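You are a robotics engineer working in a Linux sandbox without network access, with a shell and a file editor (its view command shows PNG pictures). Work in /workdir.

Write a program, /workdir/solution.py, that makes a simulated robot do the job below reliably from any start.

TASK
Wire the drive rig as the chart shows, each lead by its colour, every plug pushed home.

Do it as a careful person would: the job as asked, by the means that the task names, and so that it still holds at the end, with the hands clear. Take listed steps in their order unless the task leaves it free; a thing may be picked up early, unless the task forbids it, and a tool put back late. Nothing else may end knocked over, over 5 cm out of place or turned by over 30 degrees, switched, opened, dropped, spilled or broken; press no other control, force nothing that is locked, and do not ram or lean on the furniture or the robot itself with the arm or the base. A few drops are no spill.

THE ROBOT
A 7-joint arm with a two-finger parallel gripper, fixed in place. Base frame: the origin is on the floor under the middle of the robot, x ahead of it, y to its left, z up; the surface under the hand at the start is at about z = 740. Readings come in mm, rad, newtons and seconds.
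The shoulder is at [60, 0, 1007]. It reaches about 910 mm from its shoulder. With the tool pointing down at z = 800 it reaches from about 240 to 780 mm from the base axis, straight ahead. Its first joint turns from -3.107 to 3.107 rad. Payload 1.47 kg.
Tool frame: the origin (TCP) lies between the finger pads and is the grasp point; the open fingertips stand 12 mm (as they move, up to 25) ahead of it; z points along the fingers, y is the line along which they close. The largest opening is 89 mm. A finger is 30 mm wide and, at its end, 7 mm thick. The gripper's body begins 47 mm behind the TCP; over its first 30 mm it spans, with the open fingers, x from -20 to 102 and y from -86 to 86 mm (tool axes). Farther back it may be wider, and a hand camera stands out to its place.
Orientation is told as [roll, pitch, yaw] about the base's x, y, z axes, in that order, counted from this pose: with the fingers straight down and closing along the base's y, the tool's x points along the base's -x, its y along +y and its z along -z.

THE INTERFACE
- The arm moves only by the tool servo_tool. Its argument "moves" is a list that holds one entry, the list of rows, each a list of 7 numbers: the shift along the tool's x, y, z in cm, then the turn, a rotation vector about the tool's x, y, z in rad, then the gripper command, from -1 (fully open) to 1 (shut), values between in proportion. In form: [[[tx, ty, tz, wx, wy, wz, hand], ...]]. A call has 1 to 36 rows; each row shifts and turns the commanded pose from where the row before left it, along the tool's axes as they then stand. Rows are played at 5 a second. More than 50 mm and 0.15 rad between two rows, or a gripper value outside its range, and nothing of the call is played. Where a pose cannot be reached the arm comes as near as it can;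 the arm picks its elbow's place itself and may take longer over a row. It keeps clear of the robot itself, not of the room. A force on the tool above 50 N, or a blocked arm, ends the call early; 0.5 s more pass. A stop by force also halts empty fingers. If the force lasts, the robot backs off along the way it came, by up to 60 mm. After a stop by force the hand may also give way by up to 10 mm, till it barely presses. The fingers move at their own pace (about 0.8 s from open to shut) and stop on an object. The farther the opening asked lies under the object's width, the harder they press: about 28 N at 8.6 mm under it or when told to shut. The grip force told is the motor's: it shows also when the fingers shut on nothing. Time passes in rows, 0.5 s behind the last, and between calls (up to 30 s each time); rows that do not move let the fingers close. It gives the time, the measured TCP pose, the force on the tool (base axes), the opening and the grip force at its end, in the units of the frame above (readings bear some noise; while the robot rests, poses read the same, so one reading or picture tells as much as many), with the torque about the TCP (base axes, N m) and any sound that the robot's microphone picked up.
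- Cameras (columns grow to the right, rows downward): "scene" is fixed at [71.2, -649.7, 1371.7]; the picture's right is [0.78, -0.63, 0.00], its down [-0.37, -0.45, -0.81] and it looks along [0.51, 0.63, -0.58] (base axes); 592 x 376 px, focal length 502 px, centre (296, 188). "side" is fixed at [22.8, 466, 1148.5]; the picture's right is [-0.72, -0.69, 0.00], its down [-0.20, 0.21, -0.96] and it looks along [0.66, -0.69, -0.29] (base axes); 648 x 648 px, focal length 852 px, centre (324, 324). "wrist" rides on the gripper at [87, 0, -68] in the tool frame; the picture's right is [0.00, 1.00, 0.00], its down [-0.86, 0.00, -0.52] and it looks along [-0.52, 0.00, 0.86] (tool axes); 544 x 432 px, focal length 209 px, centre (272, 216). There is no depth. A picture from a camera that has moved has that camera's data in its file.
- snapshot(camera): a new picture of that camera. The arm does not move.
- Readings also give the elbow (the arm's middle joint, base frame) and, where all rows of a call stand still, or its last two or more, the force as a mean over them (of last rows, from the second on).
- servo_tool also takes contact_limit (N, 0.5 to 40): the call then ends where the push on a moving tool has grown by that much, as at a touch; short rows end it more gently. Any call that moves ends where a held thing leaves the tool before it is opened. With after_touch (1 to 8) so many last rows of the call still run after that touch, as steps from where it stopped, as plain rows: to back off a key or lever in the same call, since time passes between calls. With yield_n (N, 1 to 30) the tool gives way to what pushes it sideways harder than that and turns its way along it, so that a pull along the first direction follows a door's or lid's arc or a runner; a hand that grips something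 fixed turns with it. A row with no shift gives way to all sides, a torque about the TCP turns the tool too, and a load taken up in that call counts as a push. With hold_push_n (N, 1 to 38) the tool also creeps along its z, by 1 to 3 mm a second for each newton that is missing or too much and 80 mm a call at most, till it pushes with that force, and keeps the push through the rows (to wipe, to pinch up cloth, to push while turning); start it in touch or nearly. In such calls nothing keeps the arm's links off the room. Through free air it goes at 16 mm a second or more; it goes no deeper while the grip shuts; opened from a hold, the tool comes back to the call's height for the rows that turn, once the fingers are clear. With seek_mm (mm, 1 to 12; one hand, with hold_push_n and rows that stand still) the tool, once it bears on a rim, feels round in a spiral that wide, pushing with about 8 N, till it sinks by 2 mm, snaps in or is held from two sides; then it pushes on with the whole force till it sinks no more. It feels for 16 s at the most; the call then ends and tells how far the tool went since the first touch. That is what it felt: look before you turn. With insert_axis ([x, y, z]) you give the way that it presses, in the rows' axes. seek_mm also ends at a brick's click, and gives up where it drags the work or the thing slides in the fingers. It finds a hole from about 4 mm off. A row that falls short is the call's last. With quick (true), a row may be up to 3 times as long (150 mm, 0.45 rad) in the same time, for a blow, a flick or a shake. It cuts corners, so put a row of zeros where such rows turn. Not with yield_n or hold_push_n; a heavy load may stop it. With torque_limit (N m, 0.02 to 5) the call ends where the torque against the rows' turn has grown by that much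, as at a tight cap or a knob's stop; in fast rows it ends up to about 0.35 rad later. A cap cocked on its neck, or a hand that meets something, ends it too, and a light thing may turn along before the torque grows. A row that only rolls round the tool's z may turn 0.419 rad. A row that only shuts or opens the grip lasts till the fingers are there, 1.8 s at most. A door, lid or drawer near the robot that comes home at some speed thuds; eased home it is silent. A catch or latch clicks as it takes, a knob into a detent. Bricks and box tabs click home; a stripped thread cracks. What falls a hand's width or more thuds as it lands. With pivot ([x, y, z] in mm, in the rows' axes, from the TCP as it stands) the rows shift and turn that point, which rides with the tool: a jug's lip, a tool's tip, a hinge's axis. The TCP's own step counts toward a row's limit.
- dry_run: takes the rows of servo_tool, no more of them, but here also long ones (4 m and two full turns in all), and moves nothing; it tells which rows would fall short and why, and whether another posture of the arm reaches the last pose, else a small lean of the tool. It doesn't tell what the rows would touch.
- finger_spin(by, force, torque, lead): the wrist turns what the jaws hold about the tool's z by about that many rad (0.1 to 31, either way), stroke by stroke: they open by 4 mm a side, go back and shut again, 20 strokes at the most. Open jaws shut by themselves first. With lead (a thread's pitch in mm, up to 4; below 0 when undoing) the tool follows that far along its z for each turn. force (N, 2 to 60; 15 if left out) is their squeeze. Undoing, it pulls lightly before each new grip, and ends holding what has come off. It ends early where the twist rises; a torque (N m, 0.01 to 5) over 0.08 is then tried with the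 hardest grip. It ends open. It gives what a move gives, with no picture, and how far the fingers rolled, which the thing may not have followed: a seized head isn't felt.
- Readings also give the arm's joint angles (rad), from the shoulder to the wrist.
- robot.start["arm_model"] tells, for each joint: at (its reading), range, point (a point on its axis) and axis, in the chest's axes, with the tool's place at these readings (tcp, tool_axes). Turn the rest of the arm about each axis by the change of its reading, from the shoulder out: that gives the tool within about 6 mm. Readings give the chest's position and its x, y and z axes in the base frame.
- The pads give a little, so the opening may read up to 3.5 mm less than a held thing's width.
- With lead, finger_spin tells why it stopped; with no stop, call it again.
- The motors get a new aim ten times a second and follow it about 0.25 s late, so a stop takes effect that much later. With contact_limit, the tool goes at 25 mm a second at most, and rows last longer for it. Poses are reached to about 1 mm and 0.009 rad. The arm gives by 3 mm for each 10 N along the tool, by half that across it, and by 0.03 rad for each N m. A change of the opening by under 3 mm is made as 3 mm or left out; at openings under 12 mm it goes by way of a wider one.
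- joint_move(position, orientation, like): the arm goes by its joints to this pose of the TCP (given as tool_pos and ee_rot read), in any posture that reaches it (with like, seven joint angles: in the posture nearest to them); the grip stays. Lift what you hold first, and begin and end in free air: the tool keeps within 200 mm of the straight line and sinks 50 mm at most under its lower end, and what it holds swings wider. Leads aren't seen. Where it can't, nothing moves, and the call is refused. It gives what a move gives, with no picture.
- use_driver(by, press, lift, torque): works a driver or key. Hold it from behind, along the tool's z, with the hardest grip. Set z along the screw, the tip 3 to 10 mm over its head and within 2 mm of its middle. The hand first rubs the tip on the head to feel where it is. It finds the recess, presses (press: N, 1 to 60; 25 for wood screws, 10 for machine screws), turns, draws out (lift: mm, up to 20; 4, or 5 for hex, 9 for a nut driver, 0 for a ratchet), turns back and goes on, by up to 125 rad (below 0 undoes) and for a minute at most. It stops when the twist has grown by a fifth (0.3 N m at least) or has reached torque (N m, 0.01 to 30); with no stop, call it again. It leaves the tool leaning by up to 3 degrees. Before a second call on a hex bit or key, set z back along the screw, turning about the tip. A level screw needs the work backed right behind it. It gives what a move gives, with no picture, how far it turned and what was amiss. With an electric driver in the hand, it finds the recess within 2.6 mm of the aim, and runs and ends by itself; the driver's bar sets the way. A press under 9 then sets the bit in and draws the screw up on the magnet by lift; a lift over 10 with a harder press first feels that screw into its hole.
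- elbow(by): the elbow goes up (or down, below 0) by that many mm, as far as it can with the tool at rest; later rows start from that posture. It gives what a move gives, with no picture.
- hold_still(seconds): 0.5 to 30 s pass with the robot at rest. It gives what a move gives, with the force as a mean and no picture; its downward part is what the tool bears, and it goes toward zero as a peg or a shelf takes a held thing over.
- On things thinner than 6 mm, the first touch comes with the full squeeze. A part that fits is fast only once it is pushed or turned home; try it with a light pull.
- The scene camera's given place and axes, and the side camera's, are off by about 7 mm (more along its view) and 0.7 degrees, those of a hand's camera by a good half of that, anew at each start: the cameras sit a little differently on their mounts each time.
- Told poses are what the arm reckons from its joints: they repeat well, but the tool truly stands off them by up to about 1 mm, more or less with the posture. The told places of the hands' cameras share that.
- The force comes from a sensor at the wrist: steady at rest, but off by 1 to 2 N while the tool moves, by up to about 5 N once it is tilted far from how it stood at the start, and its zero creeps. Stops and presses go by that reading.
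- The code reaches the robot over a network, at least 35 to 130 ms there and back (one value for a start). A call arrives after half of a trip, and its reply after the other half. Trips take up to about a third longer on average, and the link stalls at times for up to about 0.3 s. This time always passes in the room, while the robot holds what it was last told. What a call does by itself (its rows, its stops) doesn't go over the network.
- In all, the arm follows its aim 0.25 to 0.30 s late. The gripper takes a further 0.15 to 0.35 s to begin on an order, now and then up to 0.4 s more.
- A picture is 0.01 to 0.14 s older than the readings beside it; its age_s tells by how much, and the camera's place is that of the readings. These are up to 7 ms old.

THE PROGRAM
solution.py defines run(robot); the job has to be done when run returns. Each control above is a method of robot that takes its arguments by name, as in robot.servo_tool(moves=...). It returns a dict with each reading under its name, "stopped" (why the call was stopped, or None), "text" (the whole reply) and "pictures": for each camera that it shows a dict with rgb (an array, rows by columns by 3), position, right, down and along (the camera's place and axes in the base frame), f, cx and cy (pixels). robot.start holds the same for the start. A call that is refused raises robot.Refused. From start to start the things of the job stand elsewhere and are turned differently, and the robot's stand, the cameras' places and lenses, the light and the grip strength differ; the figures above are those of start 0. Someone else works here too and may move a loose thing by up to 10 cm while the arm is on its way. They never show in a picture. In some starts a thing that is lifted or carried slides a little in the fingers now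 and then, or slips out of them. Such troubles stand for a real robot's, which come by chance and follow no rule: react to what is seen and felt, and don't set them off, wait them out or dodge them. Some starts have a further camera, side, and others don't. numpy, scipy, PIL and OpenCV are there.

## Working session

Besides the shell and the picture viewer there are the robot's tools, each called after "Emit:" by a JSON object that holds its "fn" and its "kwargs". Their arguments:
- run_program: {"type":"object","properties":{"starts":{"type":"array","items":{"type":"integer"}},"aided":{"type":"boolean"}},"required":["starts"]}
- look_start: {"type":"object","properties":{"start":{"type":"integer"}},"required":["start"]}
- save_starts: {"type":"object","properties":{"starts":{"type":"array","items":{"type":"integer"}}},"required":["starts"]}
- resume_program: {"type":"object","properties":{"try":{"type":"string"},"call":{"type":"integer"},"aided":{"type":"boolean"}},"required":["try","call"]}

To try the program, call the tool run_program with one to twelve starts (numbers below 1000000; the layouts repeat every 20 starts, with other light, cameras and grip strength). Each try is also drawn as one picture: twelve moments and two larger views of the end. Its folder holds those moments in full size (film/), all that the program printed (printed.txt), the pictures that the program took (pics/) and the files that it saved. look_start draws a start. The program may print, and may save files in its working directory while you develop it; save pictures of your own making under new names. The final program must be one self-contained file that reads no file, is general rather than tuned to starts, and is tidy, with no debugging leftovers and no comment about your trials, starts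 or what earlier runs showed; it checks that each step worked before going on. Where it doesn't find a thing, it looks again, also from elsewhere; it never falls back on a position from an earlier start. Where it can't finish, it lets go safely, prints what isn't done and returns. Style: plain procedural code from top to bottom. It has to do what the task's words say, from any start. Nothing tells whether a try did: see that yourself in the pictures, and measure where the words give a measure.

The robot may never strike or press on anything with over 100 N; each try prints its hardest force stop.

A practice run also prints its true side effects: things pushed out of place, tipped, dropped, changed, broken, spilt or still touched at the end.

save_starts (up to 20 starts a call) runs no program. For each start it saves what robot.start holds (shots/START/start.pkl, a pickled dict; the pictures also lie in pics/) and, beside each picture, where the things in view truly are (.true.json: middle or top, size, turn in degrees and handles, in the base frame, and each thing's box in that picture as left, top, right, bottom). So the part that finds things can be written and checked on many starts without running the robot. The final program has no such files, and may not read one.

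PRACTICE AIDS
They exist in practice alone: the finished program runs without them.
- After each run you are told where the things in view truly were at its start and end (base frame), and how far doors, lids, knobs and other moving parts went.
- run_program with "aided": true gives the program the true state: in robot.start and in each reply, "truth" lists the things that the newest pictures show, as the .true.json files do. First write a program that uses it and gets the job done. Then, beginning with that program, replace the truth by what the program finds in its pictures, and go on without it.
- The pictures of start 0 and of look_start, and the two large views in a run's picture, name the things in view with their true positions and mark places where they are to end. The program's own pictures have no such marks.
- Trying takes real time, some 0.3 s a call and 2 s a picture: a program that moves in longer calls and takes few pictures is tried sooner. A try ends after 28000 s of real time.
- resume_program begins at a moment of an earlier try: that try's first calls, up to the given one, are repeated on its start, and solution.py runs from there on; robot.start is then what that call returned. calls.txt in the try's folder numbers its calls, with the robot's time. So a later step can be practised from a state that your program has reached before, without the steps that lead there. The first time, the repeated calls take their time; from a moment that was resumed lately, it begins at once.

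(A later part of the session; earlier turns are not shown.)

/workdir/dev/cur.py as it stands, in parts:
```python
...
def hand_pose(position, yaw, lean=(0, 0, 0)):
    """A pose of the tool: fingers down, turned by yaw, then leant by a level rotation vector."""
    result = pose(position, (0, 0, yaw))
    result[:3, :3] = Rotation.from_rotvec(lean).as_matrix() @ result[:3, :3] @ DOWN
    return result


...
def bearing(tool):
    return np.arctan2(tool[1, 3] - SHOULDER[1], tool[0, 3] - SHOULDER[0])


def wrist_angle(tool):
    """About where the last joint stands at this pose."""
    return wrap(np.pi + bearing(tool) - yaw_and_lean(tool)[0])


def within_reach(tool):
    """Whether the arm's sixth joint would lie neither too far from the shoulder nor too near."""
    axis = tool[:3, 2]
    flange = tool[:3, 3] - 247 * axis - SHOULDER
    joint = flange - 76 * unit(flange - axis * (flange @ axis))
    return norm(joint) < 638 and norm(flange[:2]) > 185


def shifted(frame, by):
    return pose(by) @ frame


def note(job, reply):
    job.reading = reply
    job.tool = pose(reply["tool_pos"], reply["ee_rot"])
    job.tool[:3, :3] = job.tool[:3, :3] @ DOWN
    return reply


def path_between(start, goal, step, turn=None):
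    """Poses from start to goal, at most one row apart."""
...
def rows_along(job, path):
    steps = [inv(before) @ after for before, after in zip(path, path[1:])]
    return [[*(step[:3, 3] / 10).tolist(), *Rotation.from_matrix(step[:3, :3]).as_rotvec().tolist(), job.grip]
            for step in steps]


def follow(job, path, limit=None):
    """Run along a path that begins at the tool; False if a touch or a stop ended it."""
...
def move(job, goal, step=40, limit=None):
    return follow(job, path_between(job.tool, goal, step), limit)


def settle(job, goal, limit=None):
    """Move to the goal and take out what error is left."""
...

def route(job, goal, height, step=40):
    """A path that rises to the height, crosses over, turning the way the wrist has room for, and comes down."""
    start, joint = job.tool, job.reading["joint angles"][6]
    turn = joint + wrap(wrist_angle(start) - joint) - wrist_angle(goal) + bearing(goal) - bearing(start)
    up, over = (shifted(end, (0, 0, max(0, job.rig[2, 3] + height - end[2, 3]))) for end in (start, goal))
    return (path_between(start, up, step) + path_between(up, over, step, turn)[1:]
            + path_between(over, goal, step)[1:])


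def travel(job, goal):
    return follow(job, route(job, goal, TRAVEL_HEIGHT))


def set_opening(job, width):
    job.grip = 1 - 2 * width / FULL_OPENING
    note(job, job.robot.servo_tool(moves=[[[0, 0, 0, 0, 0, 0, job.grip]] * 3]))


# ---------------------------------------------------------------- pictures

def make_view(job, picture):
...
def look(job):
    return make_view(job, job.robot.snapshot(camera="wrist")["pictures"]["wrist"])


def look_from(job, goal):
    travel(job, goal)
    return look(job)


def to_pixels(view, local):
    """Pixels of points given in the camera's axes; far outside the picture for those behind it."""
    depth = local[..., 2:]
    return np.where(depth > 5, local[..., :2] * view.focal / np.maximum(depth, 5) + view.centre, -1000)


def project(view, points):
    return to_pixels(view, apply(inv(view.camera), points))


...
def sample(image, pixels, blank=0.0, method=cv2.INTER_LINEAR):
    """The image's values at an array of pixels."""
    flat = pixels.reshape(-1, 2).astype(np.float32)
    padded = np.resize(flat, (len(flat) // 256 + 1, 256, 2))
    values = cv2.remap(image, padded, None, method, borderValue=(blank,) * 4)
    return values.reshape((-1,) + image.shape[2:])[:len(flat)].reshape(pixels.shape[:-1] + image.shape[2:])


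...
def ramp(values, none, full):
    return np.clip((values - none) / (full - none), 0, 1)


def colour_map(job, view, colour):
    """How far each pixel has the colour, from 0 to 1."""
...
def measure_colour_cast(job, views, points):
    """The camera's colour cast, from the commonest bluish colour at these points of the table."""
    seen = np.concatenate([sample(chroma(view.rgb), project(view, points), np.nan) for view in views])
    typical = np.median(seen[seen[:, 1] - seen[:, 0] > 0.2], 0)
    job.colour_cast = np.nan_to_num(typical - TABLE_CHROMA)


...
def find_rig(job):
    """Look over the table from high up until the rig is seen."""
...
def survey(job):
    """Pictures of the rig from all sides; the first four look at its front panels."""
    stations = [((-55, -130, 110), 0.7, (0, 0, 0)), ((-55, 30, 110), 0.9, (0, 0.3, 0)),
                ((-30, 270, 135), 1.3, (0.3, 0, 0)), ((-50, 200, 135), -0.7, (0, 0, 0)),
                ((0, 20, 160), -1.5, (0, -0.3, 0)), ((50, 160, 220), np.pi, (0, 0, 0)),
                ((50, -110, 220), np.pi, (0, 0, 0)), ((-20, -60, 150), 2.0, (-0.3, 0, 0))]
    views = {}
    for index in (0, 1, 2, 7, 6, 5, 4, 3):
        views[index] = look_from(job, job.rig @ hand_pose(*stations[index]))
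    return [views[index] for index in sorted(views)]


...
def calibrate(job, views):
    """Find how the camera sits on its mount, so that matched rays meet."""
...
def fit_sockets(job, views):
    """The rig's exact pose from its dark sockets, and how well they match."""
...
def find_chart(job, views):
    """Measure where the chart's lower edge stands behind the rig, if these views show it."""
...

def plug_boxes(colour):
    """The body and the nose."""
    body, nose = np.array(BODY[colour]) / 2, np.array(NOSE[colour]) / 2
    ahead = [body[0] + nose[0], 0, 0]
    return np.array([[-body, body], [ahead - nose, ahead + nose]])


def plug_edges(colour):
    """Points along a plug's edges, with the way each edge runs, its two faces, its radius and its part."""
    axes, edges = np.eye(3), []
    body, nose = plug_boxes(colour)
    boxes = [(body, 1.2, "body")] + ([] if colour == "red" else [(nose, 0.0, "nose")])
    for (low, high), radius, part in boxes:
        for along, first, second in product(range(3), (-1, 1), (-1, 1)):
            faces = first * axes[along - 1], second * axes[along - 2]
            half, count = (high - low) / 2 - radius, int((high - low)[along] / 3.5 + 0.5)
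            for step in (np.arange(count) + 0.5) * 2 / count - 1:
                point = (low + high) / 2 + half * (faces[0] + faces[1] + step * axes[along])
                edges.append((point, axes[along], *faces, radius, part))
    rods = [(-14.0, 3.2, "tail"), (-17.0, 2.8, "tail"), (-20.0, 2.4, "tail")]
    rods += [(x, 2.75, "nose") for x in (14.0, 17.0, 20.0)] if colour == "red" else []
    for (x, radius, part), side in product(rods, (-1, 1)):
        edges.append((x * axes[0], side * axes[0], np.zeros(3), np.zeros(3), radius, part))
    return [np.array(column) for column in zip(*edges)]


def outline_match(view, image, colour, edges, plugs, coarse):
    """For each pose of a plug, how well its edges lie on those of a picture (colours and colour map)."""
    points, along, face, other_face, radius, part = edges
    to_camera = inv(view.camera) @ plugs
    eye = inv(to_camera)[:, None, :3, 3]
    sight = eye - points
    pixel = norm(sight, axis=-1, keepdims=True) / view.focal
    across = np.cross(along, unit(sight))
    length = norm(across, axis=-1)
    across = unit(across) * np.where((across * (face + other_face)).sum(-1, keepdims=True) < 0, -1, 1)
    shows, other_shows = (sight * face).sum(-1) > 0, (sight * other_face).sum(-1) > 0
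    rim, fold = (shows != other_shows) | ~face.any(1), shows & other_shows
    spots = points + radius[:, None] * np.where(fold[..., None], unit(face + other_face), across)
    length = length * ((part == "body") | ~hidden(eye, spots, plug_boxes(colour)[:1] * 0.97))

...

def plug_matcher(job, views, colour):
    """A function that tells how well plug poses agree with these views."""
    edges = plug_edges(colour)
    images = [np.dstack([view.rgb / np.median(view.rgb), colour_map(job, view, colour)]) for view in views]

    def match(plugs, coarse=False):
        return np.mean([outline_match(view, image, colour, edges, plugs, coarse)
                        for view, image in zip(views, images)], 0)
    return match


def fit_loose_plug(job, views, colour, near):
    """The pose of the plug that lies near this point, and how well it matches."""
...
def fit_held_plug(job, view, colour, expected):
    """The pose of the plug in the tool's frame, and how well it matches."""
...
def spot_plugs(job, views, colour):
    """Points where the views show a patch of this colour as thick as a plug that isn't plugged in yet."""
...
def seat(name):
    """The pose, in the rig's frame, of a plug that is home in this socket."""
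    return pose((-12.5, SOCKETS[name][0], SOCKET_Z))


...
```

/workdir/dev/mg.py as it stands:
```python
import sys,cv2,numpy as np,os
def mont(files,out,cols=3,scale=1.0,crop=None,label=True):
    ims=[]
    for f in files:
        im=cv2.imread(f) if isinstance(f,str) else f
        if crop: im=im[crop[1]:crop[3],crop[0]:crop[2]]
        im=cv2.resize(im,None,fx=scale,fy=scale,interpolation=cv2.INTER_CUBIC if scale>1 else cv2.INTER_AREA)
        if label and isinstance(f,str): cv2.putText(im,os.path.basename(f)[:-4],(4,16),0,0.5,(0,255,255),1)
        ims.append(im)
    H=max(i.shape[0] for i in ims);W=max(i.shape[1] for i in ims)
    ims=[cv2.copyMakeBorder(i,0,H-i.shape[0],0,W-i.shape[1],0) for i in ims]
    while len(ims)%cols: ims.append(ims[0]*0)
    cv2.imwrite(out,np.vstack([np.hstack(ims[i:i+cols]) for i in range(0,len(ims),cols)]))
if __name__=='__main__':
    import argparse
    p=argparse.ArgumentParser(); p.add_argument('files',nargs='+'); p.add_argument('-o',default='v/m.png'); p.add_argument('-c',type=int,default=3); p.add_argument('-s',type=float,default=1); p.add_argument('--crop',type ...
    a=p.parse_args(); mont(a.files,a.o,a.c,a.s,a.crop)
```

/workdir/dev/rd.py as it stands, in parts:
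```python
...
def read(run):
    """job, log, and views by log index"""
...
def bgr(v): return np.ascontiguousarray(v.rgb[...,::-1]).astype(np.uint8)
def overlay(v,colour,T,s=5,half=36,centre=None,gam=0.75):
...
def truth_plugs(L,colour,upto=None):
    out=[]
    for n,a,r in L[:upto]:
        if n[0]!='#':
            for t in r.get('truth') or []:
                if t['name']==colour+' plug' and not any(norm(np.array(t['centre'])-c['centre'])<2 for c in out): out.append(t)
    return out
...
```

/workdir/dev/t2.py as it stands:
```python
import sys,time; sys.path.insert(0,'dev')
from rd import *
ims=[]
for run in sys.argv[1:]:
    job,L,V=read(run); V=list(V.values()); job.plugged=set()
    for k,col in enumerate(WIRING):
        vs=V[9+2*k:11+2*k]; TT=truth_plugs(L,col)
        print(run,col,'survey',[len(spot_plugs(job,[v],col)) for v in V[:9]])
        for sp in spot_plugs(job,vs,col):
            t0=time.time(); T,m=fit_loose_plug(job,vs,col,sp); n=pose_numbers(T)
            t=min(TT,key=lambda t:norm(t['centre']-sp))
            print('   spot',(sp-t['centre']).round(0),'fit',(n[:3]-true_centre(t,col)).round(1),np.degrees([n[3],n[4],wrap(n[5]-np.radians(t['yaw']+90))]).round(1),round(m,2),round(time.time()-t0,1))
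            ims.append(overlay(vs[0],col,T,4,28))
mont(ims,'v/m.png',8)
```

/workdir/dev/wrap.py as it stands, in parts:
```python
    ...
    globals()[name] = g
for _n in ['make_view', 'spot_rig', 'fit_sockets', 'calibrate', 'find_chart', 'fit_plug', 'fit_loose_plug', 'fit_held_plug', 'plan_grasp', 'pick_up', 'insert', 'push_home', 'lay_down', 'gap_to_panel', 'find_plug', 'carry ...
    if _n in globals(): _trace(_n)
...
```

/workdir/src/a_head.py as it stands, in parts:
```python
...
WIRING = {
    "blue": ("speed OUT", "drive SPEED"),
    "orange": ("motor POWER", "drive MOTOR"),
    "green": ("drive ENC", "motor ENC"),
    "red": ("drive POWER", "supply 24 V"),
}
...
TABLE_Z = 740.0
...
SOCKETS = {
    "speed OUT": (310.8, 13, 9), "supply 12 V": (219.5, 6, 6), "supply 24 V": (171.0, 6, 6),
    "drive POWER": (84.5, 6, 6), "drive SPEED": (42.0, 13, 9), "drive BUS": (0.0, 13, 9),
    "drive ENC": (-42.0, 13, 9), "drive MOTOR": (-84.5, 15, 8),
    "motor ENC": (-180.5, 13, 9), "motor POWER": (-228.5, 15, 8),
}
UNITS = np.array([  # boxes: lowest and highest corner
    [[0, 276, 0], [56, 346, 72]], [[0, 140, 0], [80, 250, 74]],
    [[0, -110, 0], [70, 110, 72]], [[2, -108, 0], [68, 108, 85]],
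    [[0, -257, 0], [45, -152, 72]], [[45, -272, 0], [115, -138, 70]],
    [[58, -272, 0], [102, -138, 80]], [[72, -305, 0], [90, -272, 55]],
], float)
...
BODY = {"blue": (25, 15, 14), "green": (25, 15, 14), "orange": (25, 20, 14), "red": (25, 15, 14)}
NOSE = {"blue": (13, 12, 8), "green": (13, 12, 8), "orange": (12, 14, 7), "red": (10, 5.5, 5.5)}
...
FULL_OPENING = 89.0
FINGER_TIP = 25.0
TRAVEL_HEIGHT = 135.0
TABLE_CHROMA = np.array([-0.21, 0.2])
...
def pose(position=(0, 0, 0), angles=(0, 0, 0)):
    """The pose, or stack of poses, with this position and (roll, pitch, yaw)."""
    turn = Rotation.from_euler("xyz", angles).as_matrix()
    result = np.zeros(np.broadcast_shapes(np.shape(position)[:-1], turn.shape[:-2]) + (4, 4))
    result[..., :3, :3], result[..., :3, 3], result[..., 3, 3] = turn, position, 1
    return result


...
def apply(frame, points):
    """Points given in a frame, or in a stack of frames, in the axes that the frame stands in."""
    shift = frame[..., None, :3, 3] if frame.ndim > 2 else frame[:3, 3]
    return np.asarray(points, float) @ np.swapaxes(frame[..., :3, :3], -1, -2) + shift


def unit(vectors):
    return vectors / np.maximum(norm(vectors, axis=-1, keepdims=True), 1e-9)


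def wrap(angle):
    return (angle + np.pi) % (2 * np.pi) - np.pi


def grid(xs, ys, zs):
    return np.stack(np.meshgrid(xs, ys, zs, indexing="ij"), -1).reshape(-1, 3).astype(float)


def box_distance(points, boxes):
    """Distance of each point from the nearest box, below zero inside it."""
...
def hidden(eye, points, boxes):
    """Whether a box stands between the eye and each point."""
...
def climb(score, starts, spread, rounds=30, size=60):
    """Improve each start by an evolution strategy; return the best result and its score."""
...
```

View /workdir/v/m.png

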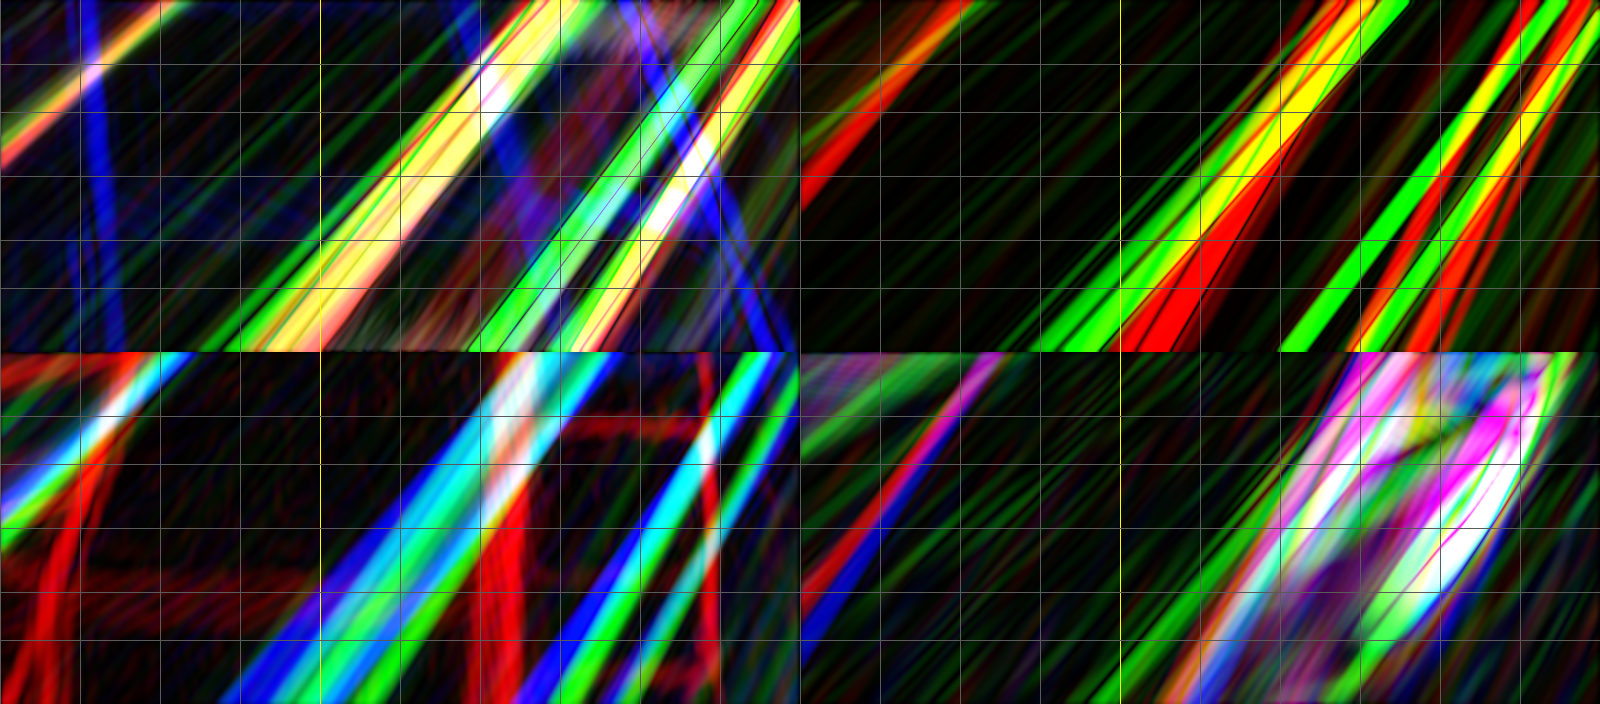

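```bash
cd /workdir; python3 - <<'E'
s=open('src/e_plug.py').read()
a=s.index('def plug_boxes'); b=s.index('def plug_matcher')
s=s[:a]+'''def plug_boxes(colour):
    """The body, the nose and the nose's tip."""
    body = np.array(BODY[colour]) / 2
    boxes = [[-body, body]]
    for length, width, height in NOSE[colour]:
        start = boxes[-1][1][0]
        boxes.append([(start, -width / 2, -height / 2), (start + length, width / 2, height / 2)])
    return np.array(boxes)


def nose_length(colour):
    return sum(length for length, _, _ in NOSE[colour])


def plug_edges(colour):
    """Points along a plug's edges, with the way each edge runs, its two faces, its radius and its part."""
    axes, edges = np.eye(3), []
    for index, (low, high) in enumerate(plug_boxes(colour)[:1 if colour == "red" else None]):
        radius, part, counts = [(ROUNDING, "body", (7, 5, 4)), (0, "nose", (3, 4, 2)), (0, "nose", (0, 4, 0))][index]
        for along, first, second in product(range(3), (-1, 1), (-1, 1)):
            faces = first * axes[along - 1], second * axes[along - 2]
            if index < 2 or second > 0 and along == 2 or first > 0 and along == 1:
                for step in np.linspace(-1, 1, 2 * counts[along] + 1)[1::2]:
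                    point = (low + high) / 2 + ((high - low) / 2 - radius) * (sum(faces) + step * axes[along])
                    edges.append((point, axes[along], *faces, radius, part))
    rods = [(-14.0, 3.2, "tail"), (-17.0, 2.8, "tail"), (-20.0, 2.4, "tail")]
    rods += [(x, 2.75, "nose") for x in (13.5, 15.5, 17.5, 19.5)] if colour == "red" else []
    for (x, radius, part), side in product(rods, (-1, 1)):
        edges.append((x * axes[0], side * axes[0], np.zeros(3), np.zeros(3), radius, part))
    if colour == "red":
        edges += [(19.75 * axes[0], side * axes[1], axes[0], -axes[0], 2.75, "nose") for side in (-1, 1)]
    return [np.array(column) for column in zip(*edges)]


def outline_match(view, image, colour, edges, plugs, coarse):
    """For each pose of a plug, how well its edges lie on those of a picture (colours and colour map)."""
    points, along, face, other_face, radius, part = edges
    to_camera = inv(view.camera) @ plugs
    eye = inv(to_camera)[:, None, :3, 3]
    pixel = norm(eye, axis=-1, keepdims=True) / view.focal
    sight = unit(eye - points)
    across = np.cross(along, sight)
    length = norm(across, axis=-1)
    across = unit(across) * np.where((across * (face + other_face)).sum(-1, keepdims=True) < 0, -1, 1)
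    facing, other_facing = (sight * face).sum(-1), (sight * other_face).sum(-1)
    rim, fold = facing * other_facing <= 0, ramp(np.minimum(facing, other_facing), 0.08, 0.3)
    spots = points + radius[:, None] * np.where(rim[..., None], across, unit(face + other_face))
    boxes = plug_boxes(colour)
    length *= (part == "body") | ~hidden(eye, spots, boxes[:1 if colour == "red" else None] + [[0.4], [-0.4]])

    def at(spots):
        return sample(image, to_pixels(view, apply(to_camera, spots)))

    def mean(values, weights):
        return (values * weights * length).sum(1) / ((weights * length).sum(1) + 1)

    reach = across * pixel
    coloured = at(spots - 1.8 * reach)[..., 3] - at(spots + 1.8 * reach)[..., 3]
    body = at(grid([-9, -3, 3], [-3, 3], [0]))[..., 3].mean(1)
    nose = at(grid([19, 22], [0], [0]))[..., 3].mean(1)
    match = mean(coloured, rim * (part == "body")) + 0.3 * mean(coloured, part == "tail") + 0.4 * (body - 1) - 0.25 * nose
    if coarse:
        return match
    step = norm(at(spots - 0.7 * reach)[..., :3] - at(spots + 0.7 * reach)[..., :3], axis=-1)
    sharp = step / (step + 0.35)
    return (0.6 * match + mean(sharp * coloured.clip(0), rim * (part == "body"))
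            + 0.7 * mean(sharp, (rim + fold) * (part == "nose"))
            + ((sharp - 0.25) * fold * length * (part == "body")).sum(1) / 30)


'''+s[b:]
open('src/e_plug.py','w').write(s)
s=open('src/a_head.py').read()
import re
s=re.sub(r'NOSE = .*','NOSE = {"blue": [(10.5, 12, 10), (3, 11, 4)], "green": [(10.5, 12, 10), (3, 11, 4)],\n        "orange": [(12, 14, 7)], "red": [(10, 5.5, 5.5)]}\nROUNDING = 1.8',s)
s=s.replace("TRAVEL_HEIGHT = 135.0","TRAVEL_HEIGHT, CARRY_HEIGHT = 160.0, 135.0")
open('src/a_head.py','w').write(s)
s=open('src/b_move.py').read()
a=s.index('def route'); b=s.index('def travel')
s=s[:a]+'''def route(job, goal, height, step=40):
    """A path that rises to the height, crosses over clear of the chart, turning the way the wrist has room for,
    and comes down."""
    start, joint = job.tool, job.reading["joint angles"][6]
    turn = joint + wrap(wrist_angle(start) - joint) - wrist_angle(goal) + bearing(goal) - bearing(start)
    stops = [shifted(end, (0, 0, max(0, job.rig[2, 3] + height - end[2, 3]))) for end in (start, goal)]
    if job.chart is not None and abs(turn) > 0.2:
        room = [-apply(inv(job.chart), stop[:3, 3])[0] for stop in stops]
        stops[1:1] = [shifted(stop, job.rig[:3, 0] * min(0, gap - 115)) for stop, gap in zip(stops, room)]
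    stops = [start, *stops, goal]
    path = [start]
    for index, (before, after) in enumerate(zip(stops, stops[1:])):
        if index == len(stops) // 2 - 1:
            path += path_between(before, after, step, turn)[1:]
        elif not np.allclose(before, after):
            path += path_between(before, after, step)[1:]
    return path


'''+s[b:]
open('src/b_move.py','w').write(s)
s=open('src/d_rig.py').read()
s=s.replace("((-30, 270, 135), 1.3, (0.3, 0, 0))","((-45, 290, 120), 0.4, (0.25, 0, 0))")
s=s.replace("((50, 160, 220), np.pi, (0, 0, 0))","((70, 160, 200), np.pi, (0, -0.35, 0))").replace("((50, -110, 220), np.pi, (0, 0, 0))","((70, -110, 200), np.pi, (0, -0.35, 0))")
open('src/d_rig.py','w').write(s)
E
cat > src/f_grasp.py <<'E'
# ---------------------------------------------------------------- finding and gripping a plug

def hand_points(opening):
    """Points on the outside of the hand and wrist, in the tool's frame."""
    half = opening / 2
    boxes = [((-15, side * half, top), (15, side * (half + out), bottom)) for side in (-1, 1)
             for out, top, bottom in ((7, 13, FINGER_TIP), (12, -12, 13), (25, -24, -12))]
    boxes += [((-10, -half - 39, -33), (10, half + 39, -24)), ((-10, -half - 52, -60), (10, half + 52, -33)),
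              ((-26, -52, -100), (26, 52, -45)), ((-37, -52, -160), (37, 52, -100)),
              ((-56, -25, -125), (-26, 25, -82)), ((76, -14, -103), (110, 14, -60)),
              ((26, -14, -150), (100, 14, -95)), ((-45, -45, -300), (45, 45, -160))]
    points = []
    for low, high in np.array(boxes, float):
        spacing = 7 if high[2] > -50 else 14
        solid = grid(*(np.linspace(a, b, int(abs(b - a) / spacing) + 2) for a, b in zip(low, high)))
        points.append(solid[(np.isclose(solid, low) | np.isclose(solid, high)).any(1)])
    return np.concatenate(points)


def clearance(job, tool, points, but=None):
    """How far these points of the hand stay from the rig, its plugs (but one), the chart and the table."""
    local = apply(inv(job.rig) @ tool, points)
    plugs = [seat(name)[:3, 3] + [[-14, -10, -7], [12, 10, 7]] for name in job.plugged - {but}]
    room = min(box_distance(local, [*UNITS, *plugs]).min(), local[points[:, 2] < 0, 2].min() - 3)
    if job.chart is not None:
        room = min(room, box_distance(apply(inv(job.chart) @ tool, points), job.chart_box).min() - 3)
    return room


def reachable(job, path):
    """Whether the arm can follow a path that begins at the tool."""
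    reply = job.robot.dry_run(moves=[rows_along(job, path[:-1:len(path) // 30 + 1] + path[-1:])])
    return "short by" not in reply["text"]


def look_closely(job, point):
    """Two near views of a point, from well apart."""
    hand, options = hand_points(32), []
    lens = inv(job.lens.tool) @ job.lens.camera
    for yaw, tilt, way, height in product((np.pi, np.pi / 2, -np.pi / 2), (0, 0.35), range(8), (165, 205, 250)):
        tool = job.rig @ hand_pose((0, 0, 0), yaw) @ pose(angles=(0, tilt, 0))
        eye = point + [65 * np.cos(way * np.pi / 4), 65 * np.sin(way * np.pi / 4), height]
        tool[:3, 3] = eye - tool[:3, :3] @ lens[:3, 3]
        around = point + grid([-18, 18], [-18, 18], [0])
        pixels = to_pixels(job.lens, apply(inv(tool @ lens), around))
        if within_reach(tool) and (pixels > 20).all() and (pixels < job.lens.centre * [1.9, 1.1]).all():
            local = apply(inv(job.rig), np.r_[[eye], around])
            covered = hidden(local[0], local[1:][box_distance(local[1:], UNITS) > 0], UNITS).sum()
            if clearance(job, tool, hand) > 20:
                options.append((tool, unit(eye - point), yaw, 0.002 * height + 0.2 * covered + 0.05 * (yaw != np.pi)))
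    pair = min(combinations(options, 2), default=[], key=lambda two: (
        two[0][3] + two[1][3] + 0.1 * (two[0][2] != two[1][2]) - 1.5 * norm(two[0][1] - two[1][1])))
    return [look_from(job, tool) for tool, *_ in sorted(pair, key=lambda one: norm(one[0][:3, 3] - job.tool[:3, 3]))]


def find_plug(job, colour):
    """A loose plug of this colour, the one nearest the rig first, and the views that show it."""
    stations = [job.rig @ hand_pose((x, y, 200), np.pi, (0, lean, 0))
                for x, lean in ((-105, 0), (70, -0.35)) for y in (-350, -140, 130, 350)]
    stations += [job.rig @ hand_pose((-20, y, 230), 0.6) for y in (-150, 150)]
    last_seen = job.last_seen.get(colour, job.rig[:3, 3])
    for station in sorted(stations, key=lambda tool: norm(tool[:2, 3] + job.rig[:2, 0] * 50 - last_seen[:2])):
        spots = spot_plugs(job, [look_from(job, station)], colour)
        for spot in sorted(spots, key=lambda point: box_distance(apply(inv(job.rig), point), UNITS))[:3]:
            views = look_closely(job, spot)
            nearby = [point for point in spot_plugs(job, views, colour) if norm(point - spot) < 130] if views else []
            for point in sorted(nearby, key=lambda point: norm(point - spot))[:3]:
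                plug, match = fit_loose_plug(job, views, colour, point)
                if match > GOOD_MATCH:
                    job.last_seen[colour] = plug[:3, 3]
                    find_chart(job, views)
                    return plug, views
    return None, []


def upright(colour, plug):
    """The same plug described with a broad face up; a round plug has four of them."""
    turns = np.arange(0, 4, 1 if colour == "red" else 2) * np.pi / 2
    return max((plug @ pose(angles=(turn, 0, 0)) for turn in turns), key=lambda frame: frame[2, 2])


def home_pose(job, name, held):
    """Where the tool stands when the plug that it holds is home."""
    return job.rig @ seat(name) @ inv(held)


def fits_in(job, colour, name, held):
    """Whether the hand has room to push the plug well into its socket, held as it is."""
    tool = shifted(home_pose(job, name, held), -0.4 * nose_length(colour) * job.rig[:3, 0])
    return within_reach(tool) and clearance(job, tool, hand_points(BODY[colour][1] + 9), name) > 1


def plan_grasps(job, colour, name, plug):
    """Grips on a plug that keep the hand clear, best first: (cost, tool pose, opening)."""
    options = []
    for face in range(4):
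        turned = plug @ pose(angles=(face * np.pi / 2, 0, 0))
        if turned[2, 2] < 0.3 and abs(plug[2, 0]) < 0.7:
            continue
        width, height = BODY[colour][1:] if face % 2 == 0 else BODY[colour][:0:-1]
        sides = apply(turned, grid(np.linspace(-11, 11, 12), [-width / 2, width / 2], np.linspace(-6, 6, 13) * height / 14))
        for roll, pitch, back in product(np.arange(-6, 7) * 0.087, np.arange(-8, 9) * 0.087, (5, 9)):
            opening = width + 10 + 8 * abs(roll)
            tool = turned @ pose((-back, 0, 0), (np.pi + roll, 0, 0)) @ pose(angles=(0, pitch, 0)) @ pose((0, 0, -18))
            tips = apply(tool, grid([-15, 15], [-opening / 2 - 7, opening / 2 + 7], [FINGER_TIP]))
            lean = np.arccos(-tool[2, 2])
            if lean < 0.8:
                tool = tool @ pose((0, 0, min(0, tips[:, 2].min() - job.rig[2, 3] - 1) / np.cos(lean)))
                local = apply(inv(tool), sides)
                cover = ((abs(local[:, 0]) < 15) & (local[:, 2] < FINGER_TIP)).mean()
                cost = (roll / 0.12) ** 2 + (pitch / 0.35) ** 2 + lean ** 2 + 5 * (1 - cover)
                if cover > 0.25 and within_reach(tool) and within_reach(shifted(tool, (0, 0, 50))):
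                    options.append((cost, tool, opening, face % 2 == 0 or colour == "red"))
    grasps = []
    for cost, tool, opening, right_way in sorted(options, key=lambda option: option[0]):
        if len(grasps) >= 5 and cost > grasps[4][0]:
            break
        hand, above = hand_points(opening), tool @ pose((0, 0, -20))
        room = min(clearance(job, each, hand) for each in (tool, above, shifted(above, (0, 0, 45))))
        if room > 1.5:
            usable = right_way and fits_in(job, colour, name, held_pose(colour, tool, plug))
            grasps.append((cost + (max(0, 8 - room) / 2.5) ** 2 + 15 * (not usable), tool, opening))
            grasps.sort(key=lambda grasp: grasp[0])
    return grasps[:5]


def held_pose(colour, tool, plug):
    """The plug's pose in the tool's frame, with a broad face toward the hand."""
    flip = pose(angles=(np.pi, 0, 0))
    return flip @ upright(colour, flip @ inv(tool) @ plug)


def holding(job, colour):
    return job.grip == 1 and min(BODY[colour][1:]) - 3 < job.reading["gripper_width"] < BODY[colour][1] + 6


def shut(job):
    set_opening(job, 0)


def let_go(job, colour):
    """Open a little and draw the fingers back along themselves."""
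    set_opening(job, BODY[colour][1] + 10)
    move(job, job.tool @ pose((-1.5, 0, -30)), 10)


def pick_up(job, colour, name, plug, views):
    """Grip the plug after a last look at it; return its pose in the tool's frame, or None."""
    for last_look in (True, False):
        for _, tool, opening in plan_grasps(job, colour, name, plug):
            above = tool @ pose((0, 0, -20))
            lookout = shifted(above, (0, 0, 25))
            approach = route(job, lookout, TRAVEL_HEIGHT, 30) if last_look else path_between(job.tool, lookout, 10)
            if reachable(job, approach + [above, tool]):
                break
        else:
            return None
        job.grip = 1 - 2 * opening / FULL_OPENING
        if not follow(job, approach):
            return None
        if last_look:
            view = look(job)
            plug, match = fit_loose_plug(job, views + [view], colour, plug[:3, 3])
            if plug_matcher(job, [view], colour)(plug[None])[0] < 0.7 * GOOD_MATCH:
                return None
    if not settle(job, above, 6):
        return None
    move(job, tool, 3, 5)
    if norm(job.tool[:3, 3] - tool[:3, 3]) > 5:
        return None
    shut(job)
    if not holding(job, colour):
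        let_go(job, colour)
        return None
    held = held_pose(colour, job.tool, plug)
    held[1, 3] = 0
    return held


E
cat > src/g_job.py <<'E'
# ---------------------------------------------------------------- plugging in

def gap_to_panel(job, colour, name):
    """How far the plug in this socket stands out, seen from above; None if there is none."""
    view = look_from(job, job.rig @ hand_pose((-110, SOCKETS[name][0], 130), np.pi))
    match = plug_matcher(job, [view], colour)

    def score(numbers):
        doubt = np.square(numbers[:, 1:] / [1.5, 1]).sum(1)
        return match(job.rig @ seat(name) @ pose(numbers * [-1, 1, 1])) - 0.03 * doubt

    tries = grid(np.arange(-1, nose_length(colour), 0.5), [-1, 0, 1], [0])
    best, quality = climb(score, tries[np.argsort(-score(tries))[:2]], (0.5, 0.5, 0.5), 12, 30)
    return best[0] if quality > 0.5 * GOOD_MATCH else None


def pushing_force(job):
    return -np.dot(job.reading["contact_force"], job.rig[:3, 0])


def push_home(job, colour, home):
    """Push the plug in, harder step by step, until it snaps; then ease off. True if it snapped."""
    way, snapped = job.rig[:3, 0], False
    ahead = max(0, (home[:3, 3] - job.tool[:3, 3]) @ way) + 1
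    for _ in range(8):
        move(job, shifted(job.tool, ahead * way), 1, 30)
        snapped = "snap" in str(job.reading.get("heard"))
        beyond = (job.tool[:3, 3] - home[:3, 3]) @ way
        if snapped or pushing_force(job) > 34 or beyond > 4 or not holding(job, colour):
            break
        ahead = 1.5 + 4 * bool(job.reading["stopped"])
    move(job, shifted(job.tool, -0.15 * max(0, pushing_force(job) - 2) * way), 1)
    return snapped


def insert(job, colour, name, held):
    """Bring the held plug into its socket: 'home' if it snapped, 'in' if it went in at all, else None."""
    home, way, nose = home_pose(job, name, held), job.rig[:3, 0], nose_length(colour)
    ready = shifted(home, -(nose + 4) * way)

    def depth():
        return nose + (job.tool[:3, 3] - home[:3, 3]) @ way

    if not settle(job, ready, 10):
        return None
    move(job, shifted(job.tool, (4 + 0.6 * nose) * way), 1, 10)
    if depth() < 0.6 * nose - 2.5 and holding(job, colour):
        move(job, shifted(job.tool, -2 * way), 1)
        note(job, job.robot.servo_tool(moves=[[[0, 0, 0, 0, 0, 0, job.grip]] * 3], hold_push_n=14, seek_mm=6,
                                       insert_axis=(way @ job.tool[:3, :3]).tolist()))
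        if "snap" in str(job.reading.get("heard")):
            return "home"
        if depth() < 0.6 * nose - 2.5:
            move(job, shifted(job.tool, -12 * way), 3)
            return None
    return "home" if push_home(job, colour, home) else "in"


def carry(job, colour, goal):
    """Carry the held plug over whatever is in the way, without straining its cord."""
    behind = max(apply(inv(job.rig), frame[:3, 3])[0] for frame in (job.tool, goal)) > -35
    for height, limit in ((CARRY_HEIGHT if behind else 95, 8), (CARRY_HEIGHT + 40, 14)):
        if follow(job, route(job, goal, height, 10), limit) or not holding(job, colour):
            break
    return holding(job, colour) and norm(job.tool[:3, 3] - goal[:3, 3]) < 10


def lay_down(job, colour, name, held):
    """Put the held plug down flat in front of its socket."""
    plug = job.rig @ pose((-80, SOCKETS[name][0], 7))
    tool = plug @ inv(held)
    if carry(job, colour, shifted(tool, (0, 0, 30))):
        move(job, tool, 3, 4)
    job.last_seen[colour] = job.tool[:3, 3]
    let_go(job, colour)


def fetch_and_insert(job, colour, name):
    """One go at bringing a loose plug into this socket; gives what insert gives."""
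    plug, views = find_plug(job, colour)
    held = None if plug is None else pick_up(job, colour, name, plug, views)
    if held is None:
        return None
    move(job, job.tool @ pose((0, 0, -20)), 5, 8)
    for _ in range(2):
        before = shifted(home_pose(job, name, held), -(nose_length(colour) + 24) * job.rig[:3, 0] + [0, 0, 25])
        if not fits_in(job, colour, name, held) or not carry(job, colour, before):
            break
        held, match = fit_held_plug(job, look(job), colour, held)
        if not fits_in(job, colour, name, held):
            break
        result = insert(job, colour, name, held)
        if result:
            let_go(job, colour)
            return result
    if holding(job, colour):
        lay_down(job, colour, name, held)
    return None


def press_in(job, colour, name, gap):
    """Grip a plug that stands out of its socket by this gap and push it home."""
    home = home_pose(job, name, pose((7, 0, 16), (np.pi, 0, 0)))
    tool = shifted(home, -gap * job.rig[:3, 0])
    set_opening(job, BODY[colour][1] + 10)
    snapped = False
    if travel(job, shifted(tool, (0, 0, 40))) and move(job, tool, 4, 6):
        shut(job)
        snapped = holding(job, colour) and push_home(job, colour, home)
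    let_go(job, colour)
    return "home" if snapped else "in"


def connect(job, colour, name, result=None):
    """Work on one socket until a plug of this colour is seen to be home in it."""
    presses = 0
    for _ in range(6):
        result = result or fetch_and_insert(job, colour, name)
        gap = gap_to_panel(job, colour, name) if result else None
        if gap is None:
            result = None
        elif gap < 2 and (result == "home" or presses):
            job.plugged.add(name)
            return
        else:
            result = press_in(job, colour, name, gap)
            presses += 1


def new_job(robot):
    job = SimpleNamespace(robot=robot, grip=-1.0, mount_error=np.eye(4), colour_cast=np.zeros(2),
                          rig=pose((0, 0, TABLE_Z)), chart=None, plugged=set(), last_seen={})
    note(job, robot.start)
    return job


def measure_scene(job):
    """Find the rig, calibrate the camera on it, and note the chart and the leads."""
    if not find_rig(job):
        return False
    views = survey(job)
    calibrate(job, views)
    job.rig, match = fit_sockets(job, views[:4])
    job.lens = views[0]
    measure_colour_cast(job, views, apply(job.rig, grid(range(-150, 220, 10), range(-300, 400, 10), [0])))
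    find_chart(job, views[4:])
    for colour in WIRING:
        spots = [spot for view in views for spot in spot_plugs(job, [view], colour)]
        if spots:
            job.last_seen[colour] = np.median(spots, 0)
    return match > 0.25


def run(robot):
    job = new_job(robot)
    if not (measure_scene(job) or measure_scene(job)):
        print("Not done: the rig was not found, so nothing is wired.")
        return
    set_opening(job, 30)
    for colour, names in WIRING.items():
        for name in names:
            connect(job, colour, name)
    travel(job, job.rig @ hand_pose((-60, 0, 260), np.pi))
    missing = [f"{colour} into {name}" for colour, names in WIRING.items() for name in names if name not in job.plugged]
    print("Not done: " + ", ".join(missing) + "." if missing else "All four leads are plugged in.")
E
echo 'GOOD_MATCH = 0.8' > /dev/null; sed -i 's/^ROUNDING = 1.8/ROUNDING = 1.8\nGOOD_MATCH = 0.8/' src/a_head.py
cat > dev/mk.sh <<'E'
cd /workdir; cat src/[a-g]_*.py > dev/cur.py; cat dev/cur.py dev/wrap.py > solution.py
E
sed -i "s/'plan_grasp'/'plan_grasps', 'reachable', 'press_in'/" dev/wrap.py
sh dev/mk.sh; python3 dev/t5.py | head -7; sed -i 's/^        print(run,col,.survey.*/        print(run,col,[len(spot_plugs(job,[v],col)) for v in V[:9]])/' dev/t2.py;  python3 dev/t2.py 007_start0 007_start1 007_start2
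```

```text
blue [ 6.9  0.1 16.7] [ 1.4 -2.4  1.1] 1.05 1.4
blue [ 5.5  0.7 16.5] [ 0.  -7.3 -0. ] 1.17 1.3
blue [ 7.   0.2 16.9] [-0.3 -2.   0.6] 1.08 1.4
green [ 2.2  0.3 20.6] [-5.3 -8.6 -0.5] 0.89 1.3
green [ 1.1 -0.4 20.2] [ -1.2 -11.9  -0.3] 0.86 1.3
red [ 4.9 -0.3 27.3] [ 13.1 -14.7  -0.2] 1.26 0.7
red [ 4.6 -0.1 27. ] [13.2 -4.7 -0.4] 1.31 0.7
007_start0 blue [2, 12, 3, 1, 9, 3, 6, 8, 3]
   spot [-1.  5.  1.] fit [-0.6  1.6  3.6] [-0.3  0.6  1.3] 1.54 2.5
   spot [-2.  3.  1.] fit [-0.8  1.1  3.3] [-0.5  4.3 -0.5] 1.53 2.5
007_start0 orange [2, 3, 2, 0, 2, 2, 2, 3, 2]
   spot [  24. -103.    1.] fit [ 23.2 -95.9   4.1] [ 80.9   2.1 166.2] 0.41 2.1
   spot [ 1. -2.  3.] fit [-0.3 -1.5  0.9] [ 0.6  1.5 -0.9] 1.73 2.5
   spot [ 2. -3.  3.] fit [ 0.5 -0.8  0.9] [-0.9 -0.7  0.3] 1.7 2.1
007_start0 green [2, 1, 0, 0, 5, 2, 6, 2, 1]
   spot [0. 1. 3.] fit [-0.8 -0.9  2.2] [-1.7  2.6  0.9] 1.46 2.3
007_start0 red [2, 0, 1, 0, 6, 5, 4, 2, 1]
   spot [-1. -3.  1.] fit [-0.6  0.5  0.1] [-1.6  0.8 -0.1] 1.62 1.4
   spot [0. 3. 1.] fit [-0.9  0.8  0.4] [-0.   3.1 -1.2] 1.59 1.5
007_start1 blue [14, 7, 5, 2, 4, 3, 2, 8, 5]
   spot [-1.  3. -0.] fit [-0.8  0.1  2.4] [-2.   2.3  0.3] 1.63 2.3
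   spot [-1.  3. -0.] fit [-0.5  0.2  2.4] [-1.4  2.4 -1.8] 1.54 2.2
007_start1 orange [2, 3, 2, 0, 4, 2, 1, 5, 3]
   spot [-0.  1.  2.] fit [-1.1 -0.3 -0.7] [0.2 2.5 0.2] 1.73 2.2
   spot [-2. -1. -0.] fit [-1.6 -0.2 -0.4] [0.1 0.7 0.6] 1.75 2.2
007_start1 green [2, 0, 0, 0, 7, 3, 7, 2, 1]
   spot [ -0. -13.  -0.] fit [-1.2 -1.5  2. ] [-2.3  3.6 -1. ] 1.34 2.8
   spot [-1. -3. -0.] fit [-0.5 -1.1  2. ] [7.4 4.6 1.6] 1.5 2.3
007_start1 red [2, 0, 0, 0, 6, 2, 4, 2, 1]
   spot [-0.  1. -0.] fit [-0.8  0.1  0. ] [86.1 -0.  -1.1] 1.61 1.2
   spot [-1. -2. -0.] fit [-0.7  0.5  0.3] [-3.2  2.3 -1.5] 1.58 1.1
007_start2 blue [10, 3, 2, 0, 3, 1, 3, 10, 2]
   spot [-0.  4. -0.] fit [-0.1  1.5  2.8] [-0.4  1.8 -1. ] 1.58 2.8
   spot [-1.  8. -0.] fit [0.5 1.8 2.5] [ 0.6  2.  -0.7] 1.56 2.7
007_start2 orange [1, 2, 2, 0, 2, 2, 2, 2, 2]
   spot [-1. -0. -0.] fit [-1.1  0.4  0.6] [-0.9  3.8  1.2] 1.76 2.3
   spot [-1.  0. -0.] fit [-0.3  0.2  0.6] [3.1 2.5 2.3] 1.84 2.2
007_start2 green [2, 2, 0, 0, 3, 3, 2, 1, 0]
   spot [ 5. -7.  2.] fit [-0.4  0.4  0.9] [4.5 4.1 0.1] 1.47 2.5
   spot [-0.  1.  2.] fit [-0.6  0.4  0.7] [0.3 3.6 0.5] 1.5 2.7
007_start2 red [2, 0, 0, 0, 5, 2, 3, 1, 1]
   spot [ 1.  5. -0.] fit [-0.3  2.1  0.3] [88.1  0.9  0.2] 1.66 1.2
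   spot [1. 3. 2.] fit [0.2 1.4 0.1] [89.9  1.9 -1.1] 1.59 1.5
```

```bash
cd /workdir; cat > dev/t7.py <<'E'
import sys,time; sys.path.insert(0,'dev')
from rd import *
import copy
ims=[]
for run,k,col in (('007_start0',0,'blue'),('007_start1',0,'blue'),('007_start1',2,'green')):
    job,L,V=read(run); V=list(V.values()); job.plugged=set()
    t=truth_plugs(L,col)[0]; vs=V[9+2*k:11+2*k]
    m=plug_matcher(job,vs,col); b,s=climb(lambda n:m(pose(np.c_[n[:,:2],n[:,0]*0+job.rig[2,3]+7],n[:,2:]*[0,0,1])),[[*t['centre'][:2],np.radians(t['yaw']+90)]],(2,2,.03)); T=pose((*b[:2],job.rig[2,3]+7),(0,0,b[2]))
    for v in vs:
        ims.append(overlay(v,col,T,6,32)); w=copy.copy(v); w.rgb=np.dstack([colour_map(job,v,col)*255]*3); ims.append(overlay(w,col,T,6,32,gam=1))
job,L,V=read('007_start0'); V=list(V.values());job.plugged=set()
for i in (1,4):
    v=V[i]; im=np.uint8(bgr(v)*0.6+colour_map(job,v,'blue')[...,None]*[0,100,100])
    for sp in spot_plugs(job,[v],'blue'): cv2.circle(im,tuple(np.int32(project(v,sp))),8,(0,0,255),1)
    ims+= [im[:390,:390],im[:390,-390:]]
mont(ims,'v/m.png',4)
E
python3 dev/t7.py
```

```text
(no output)
```

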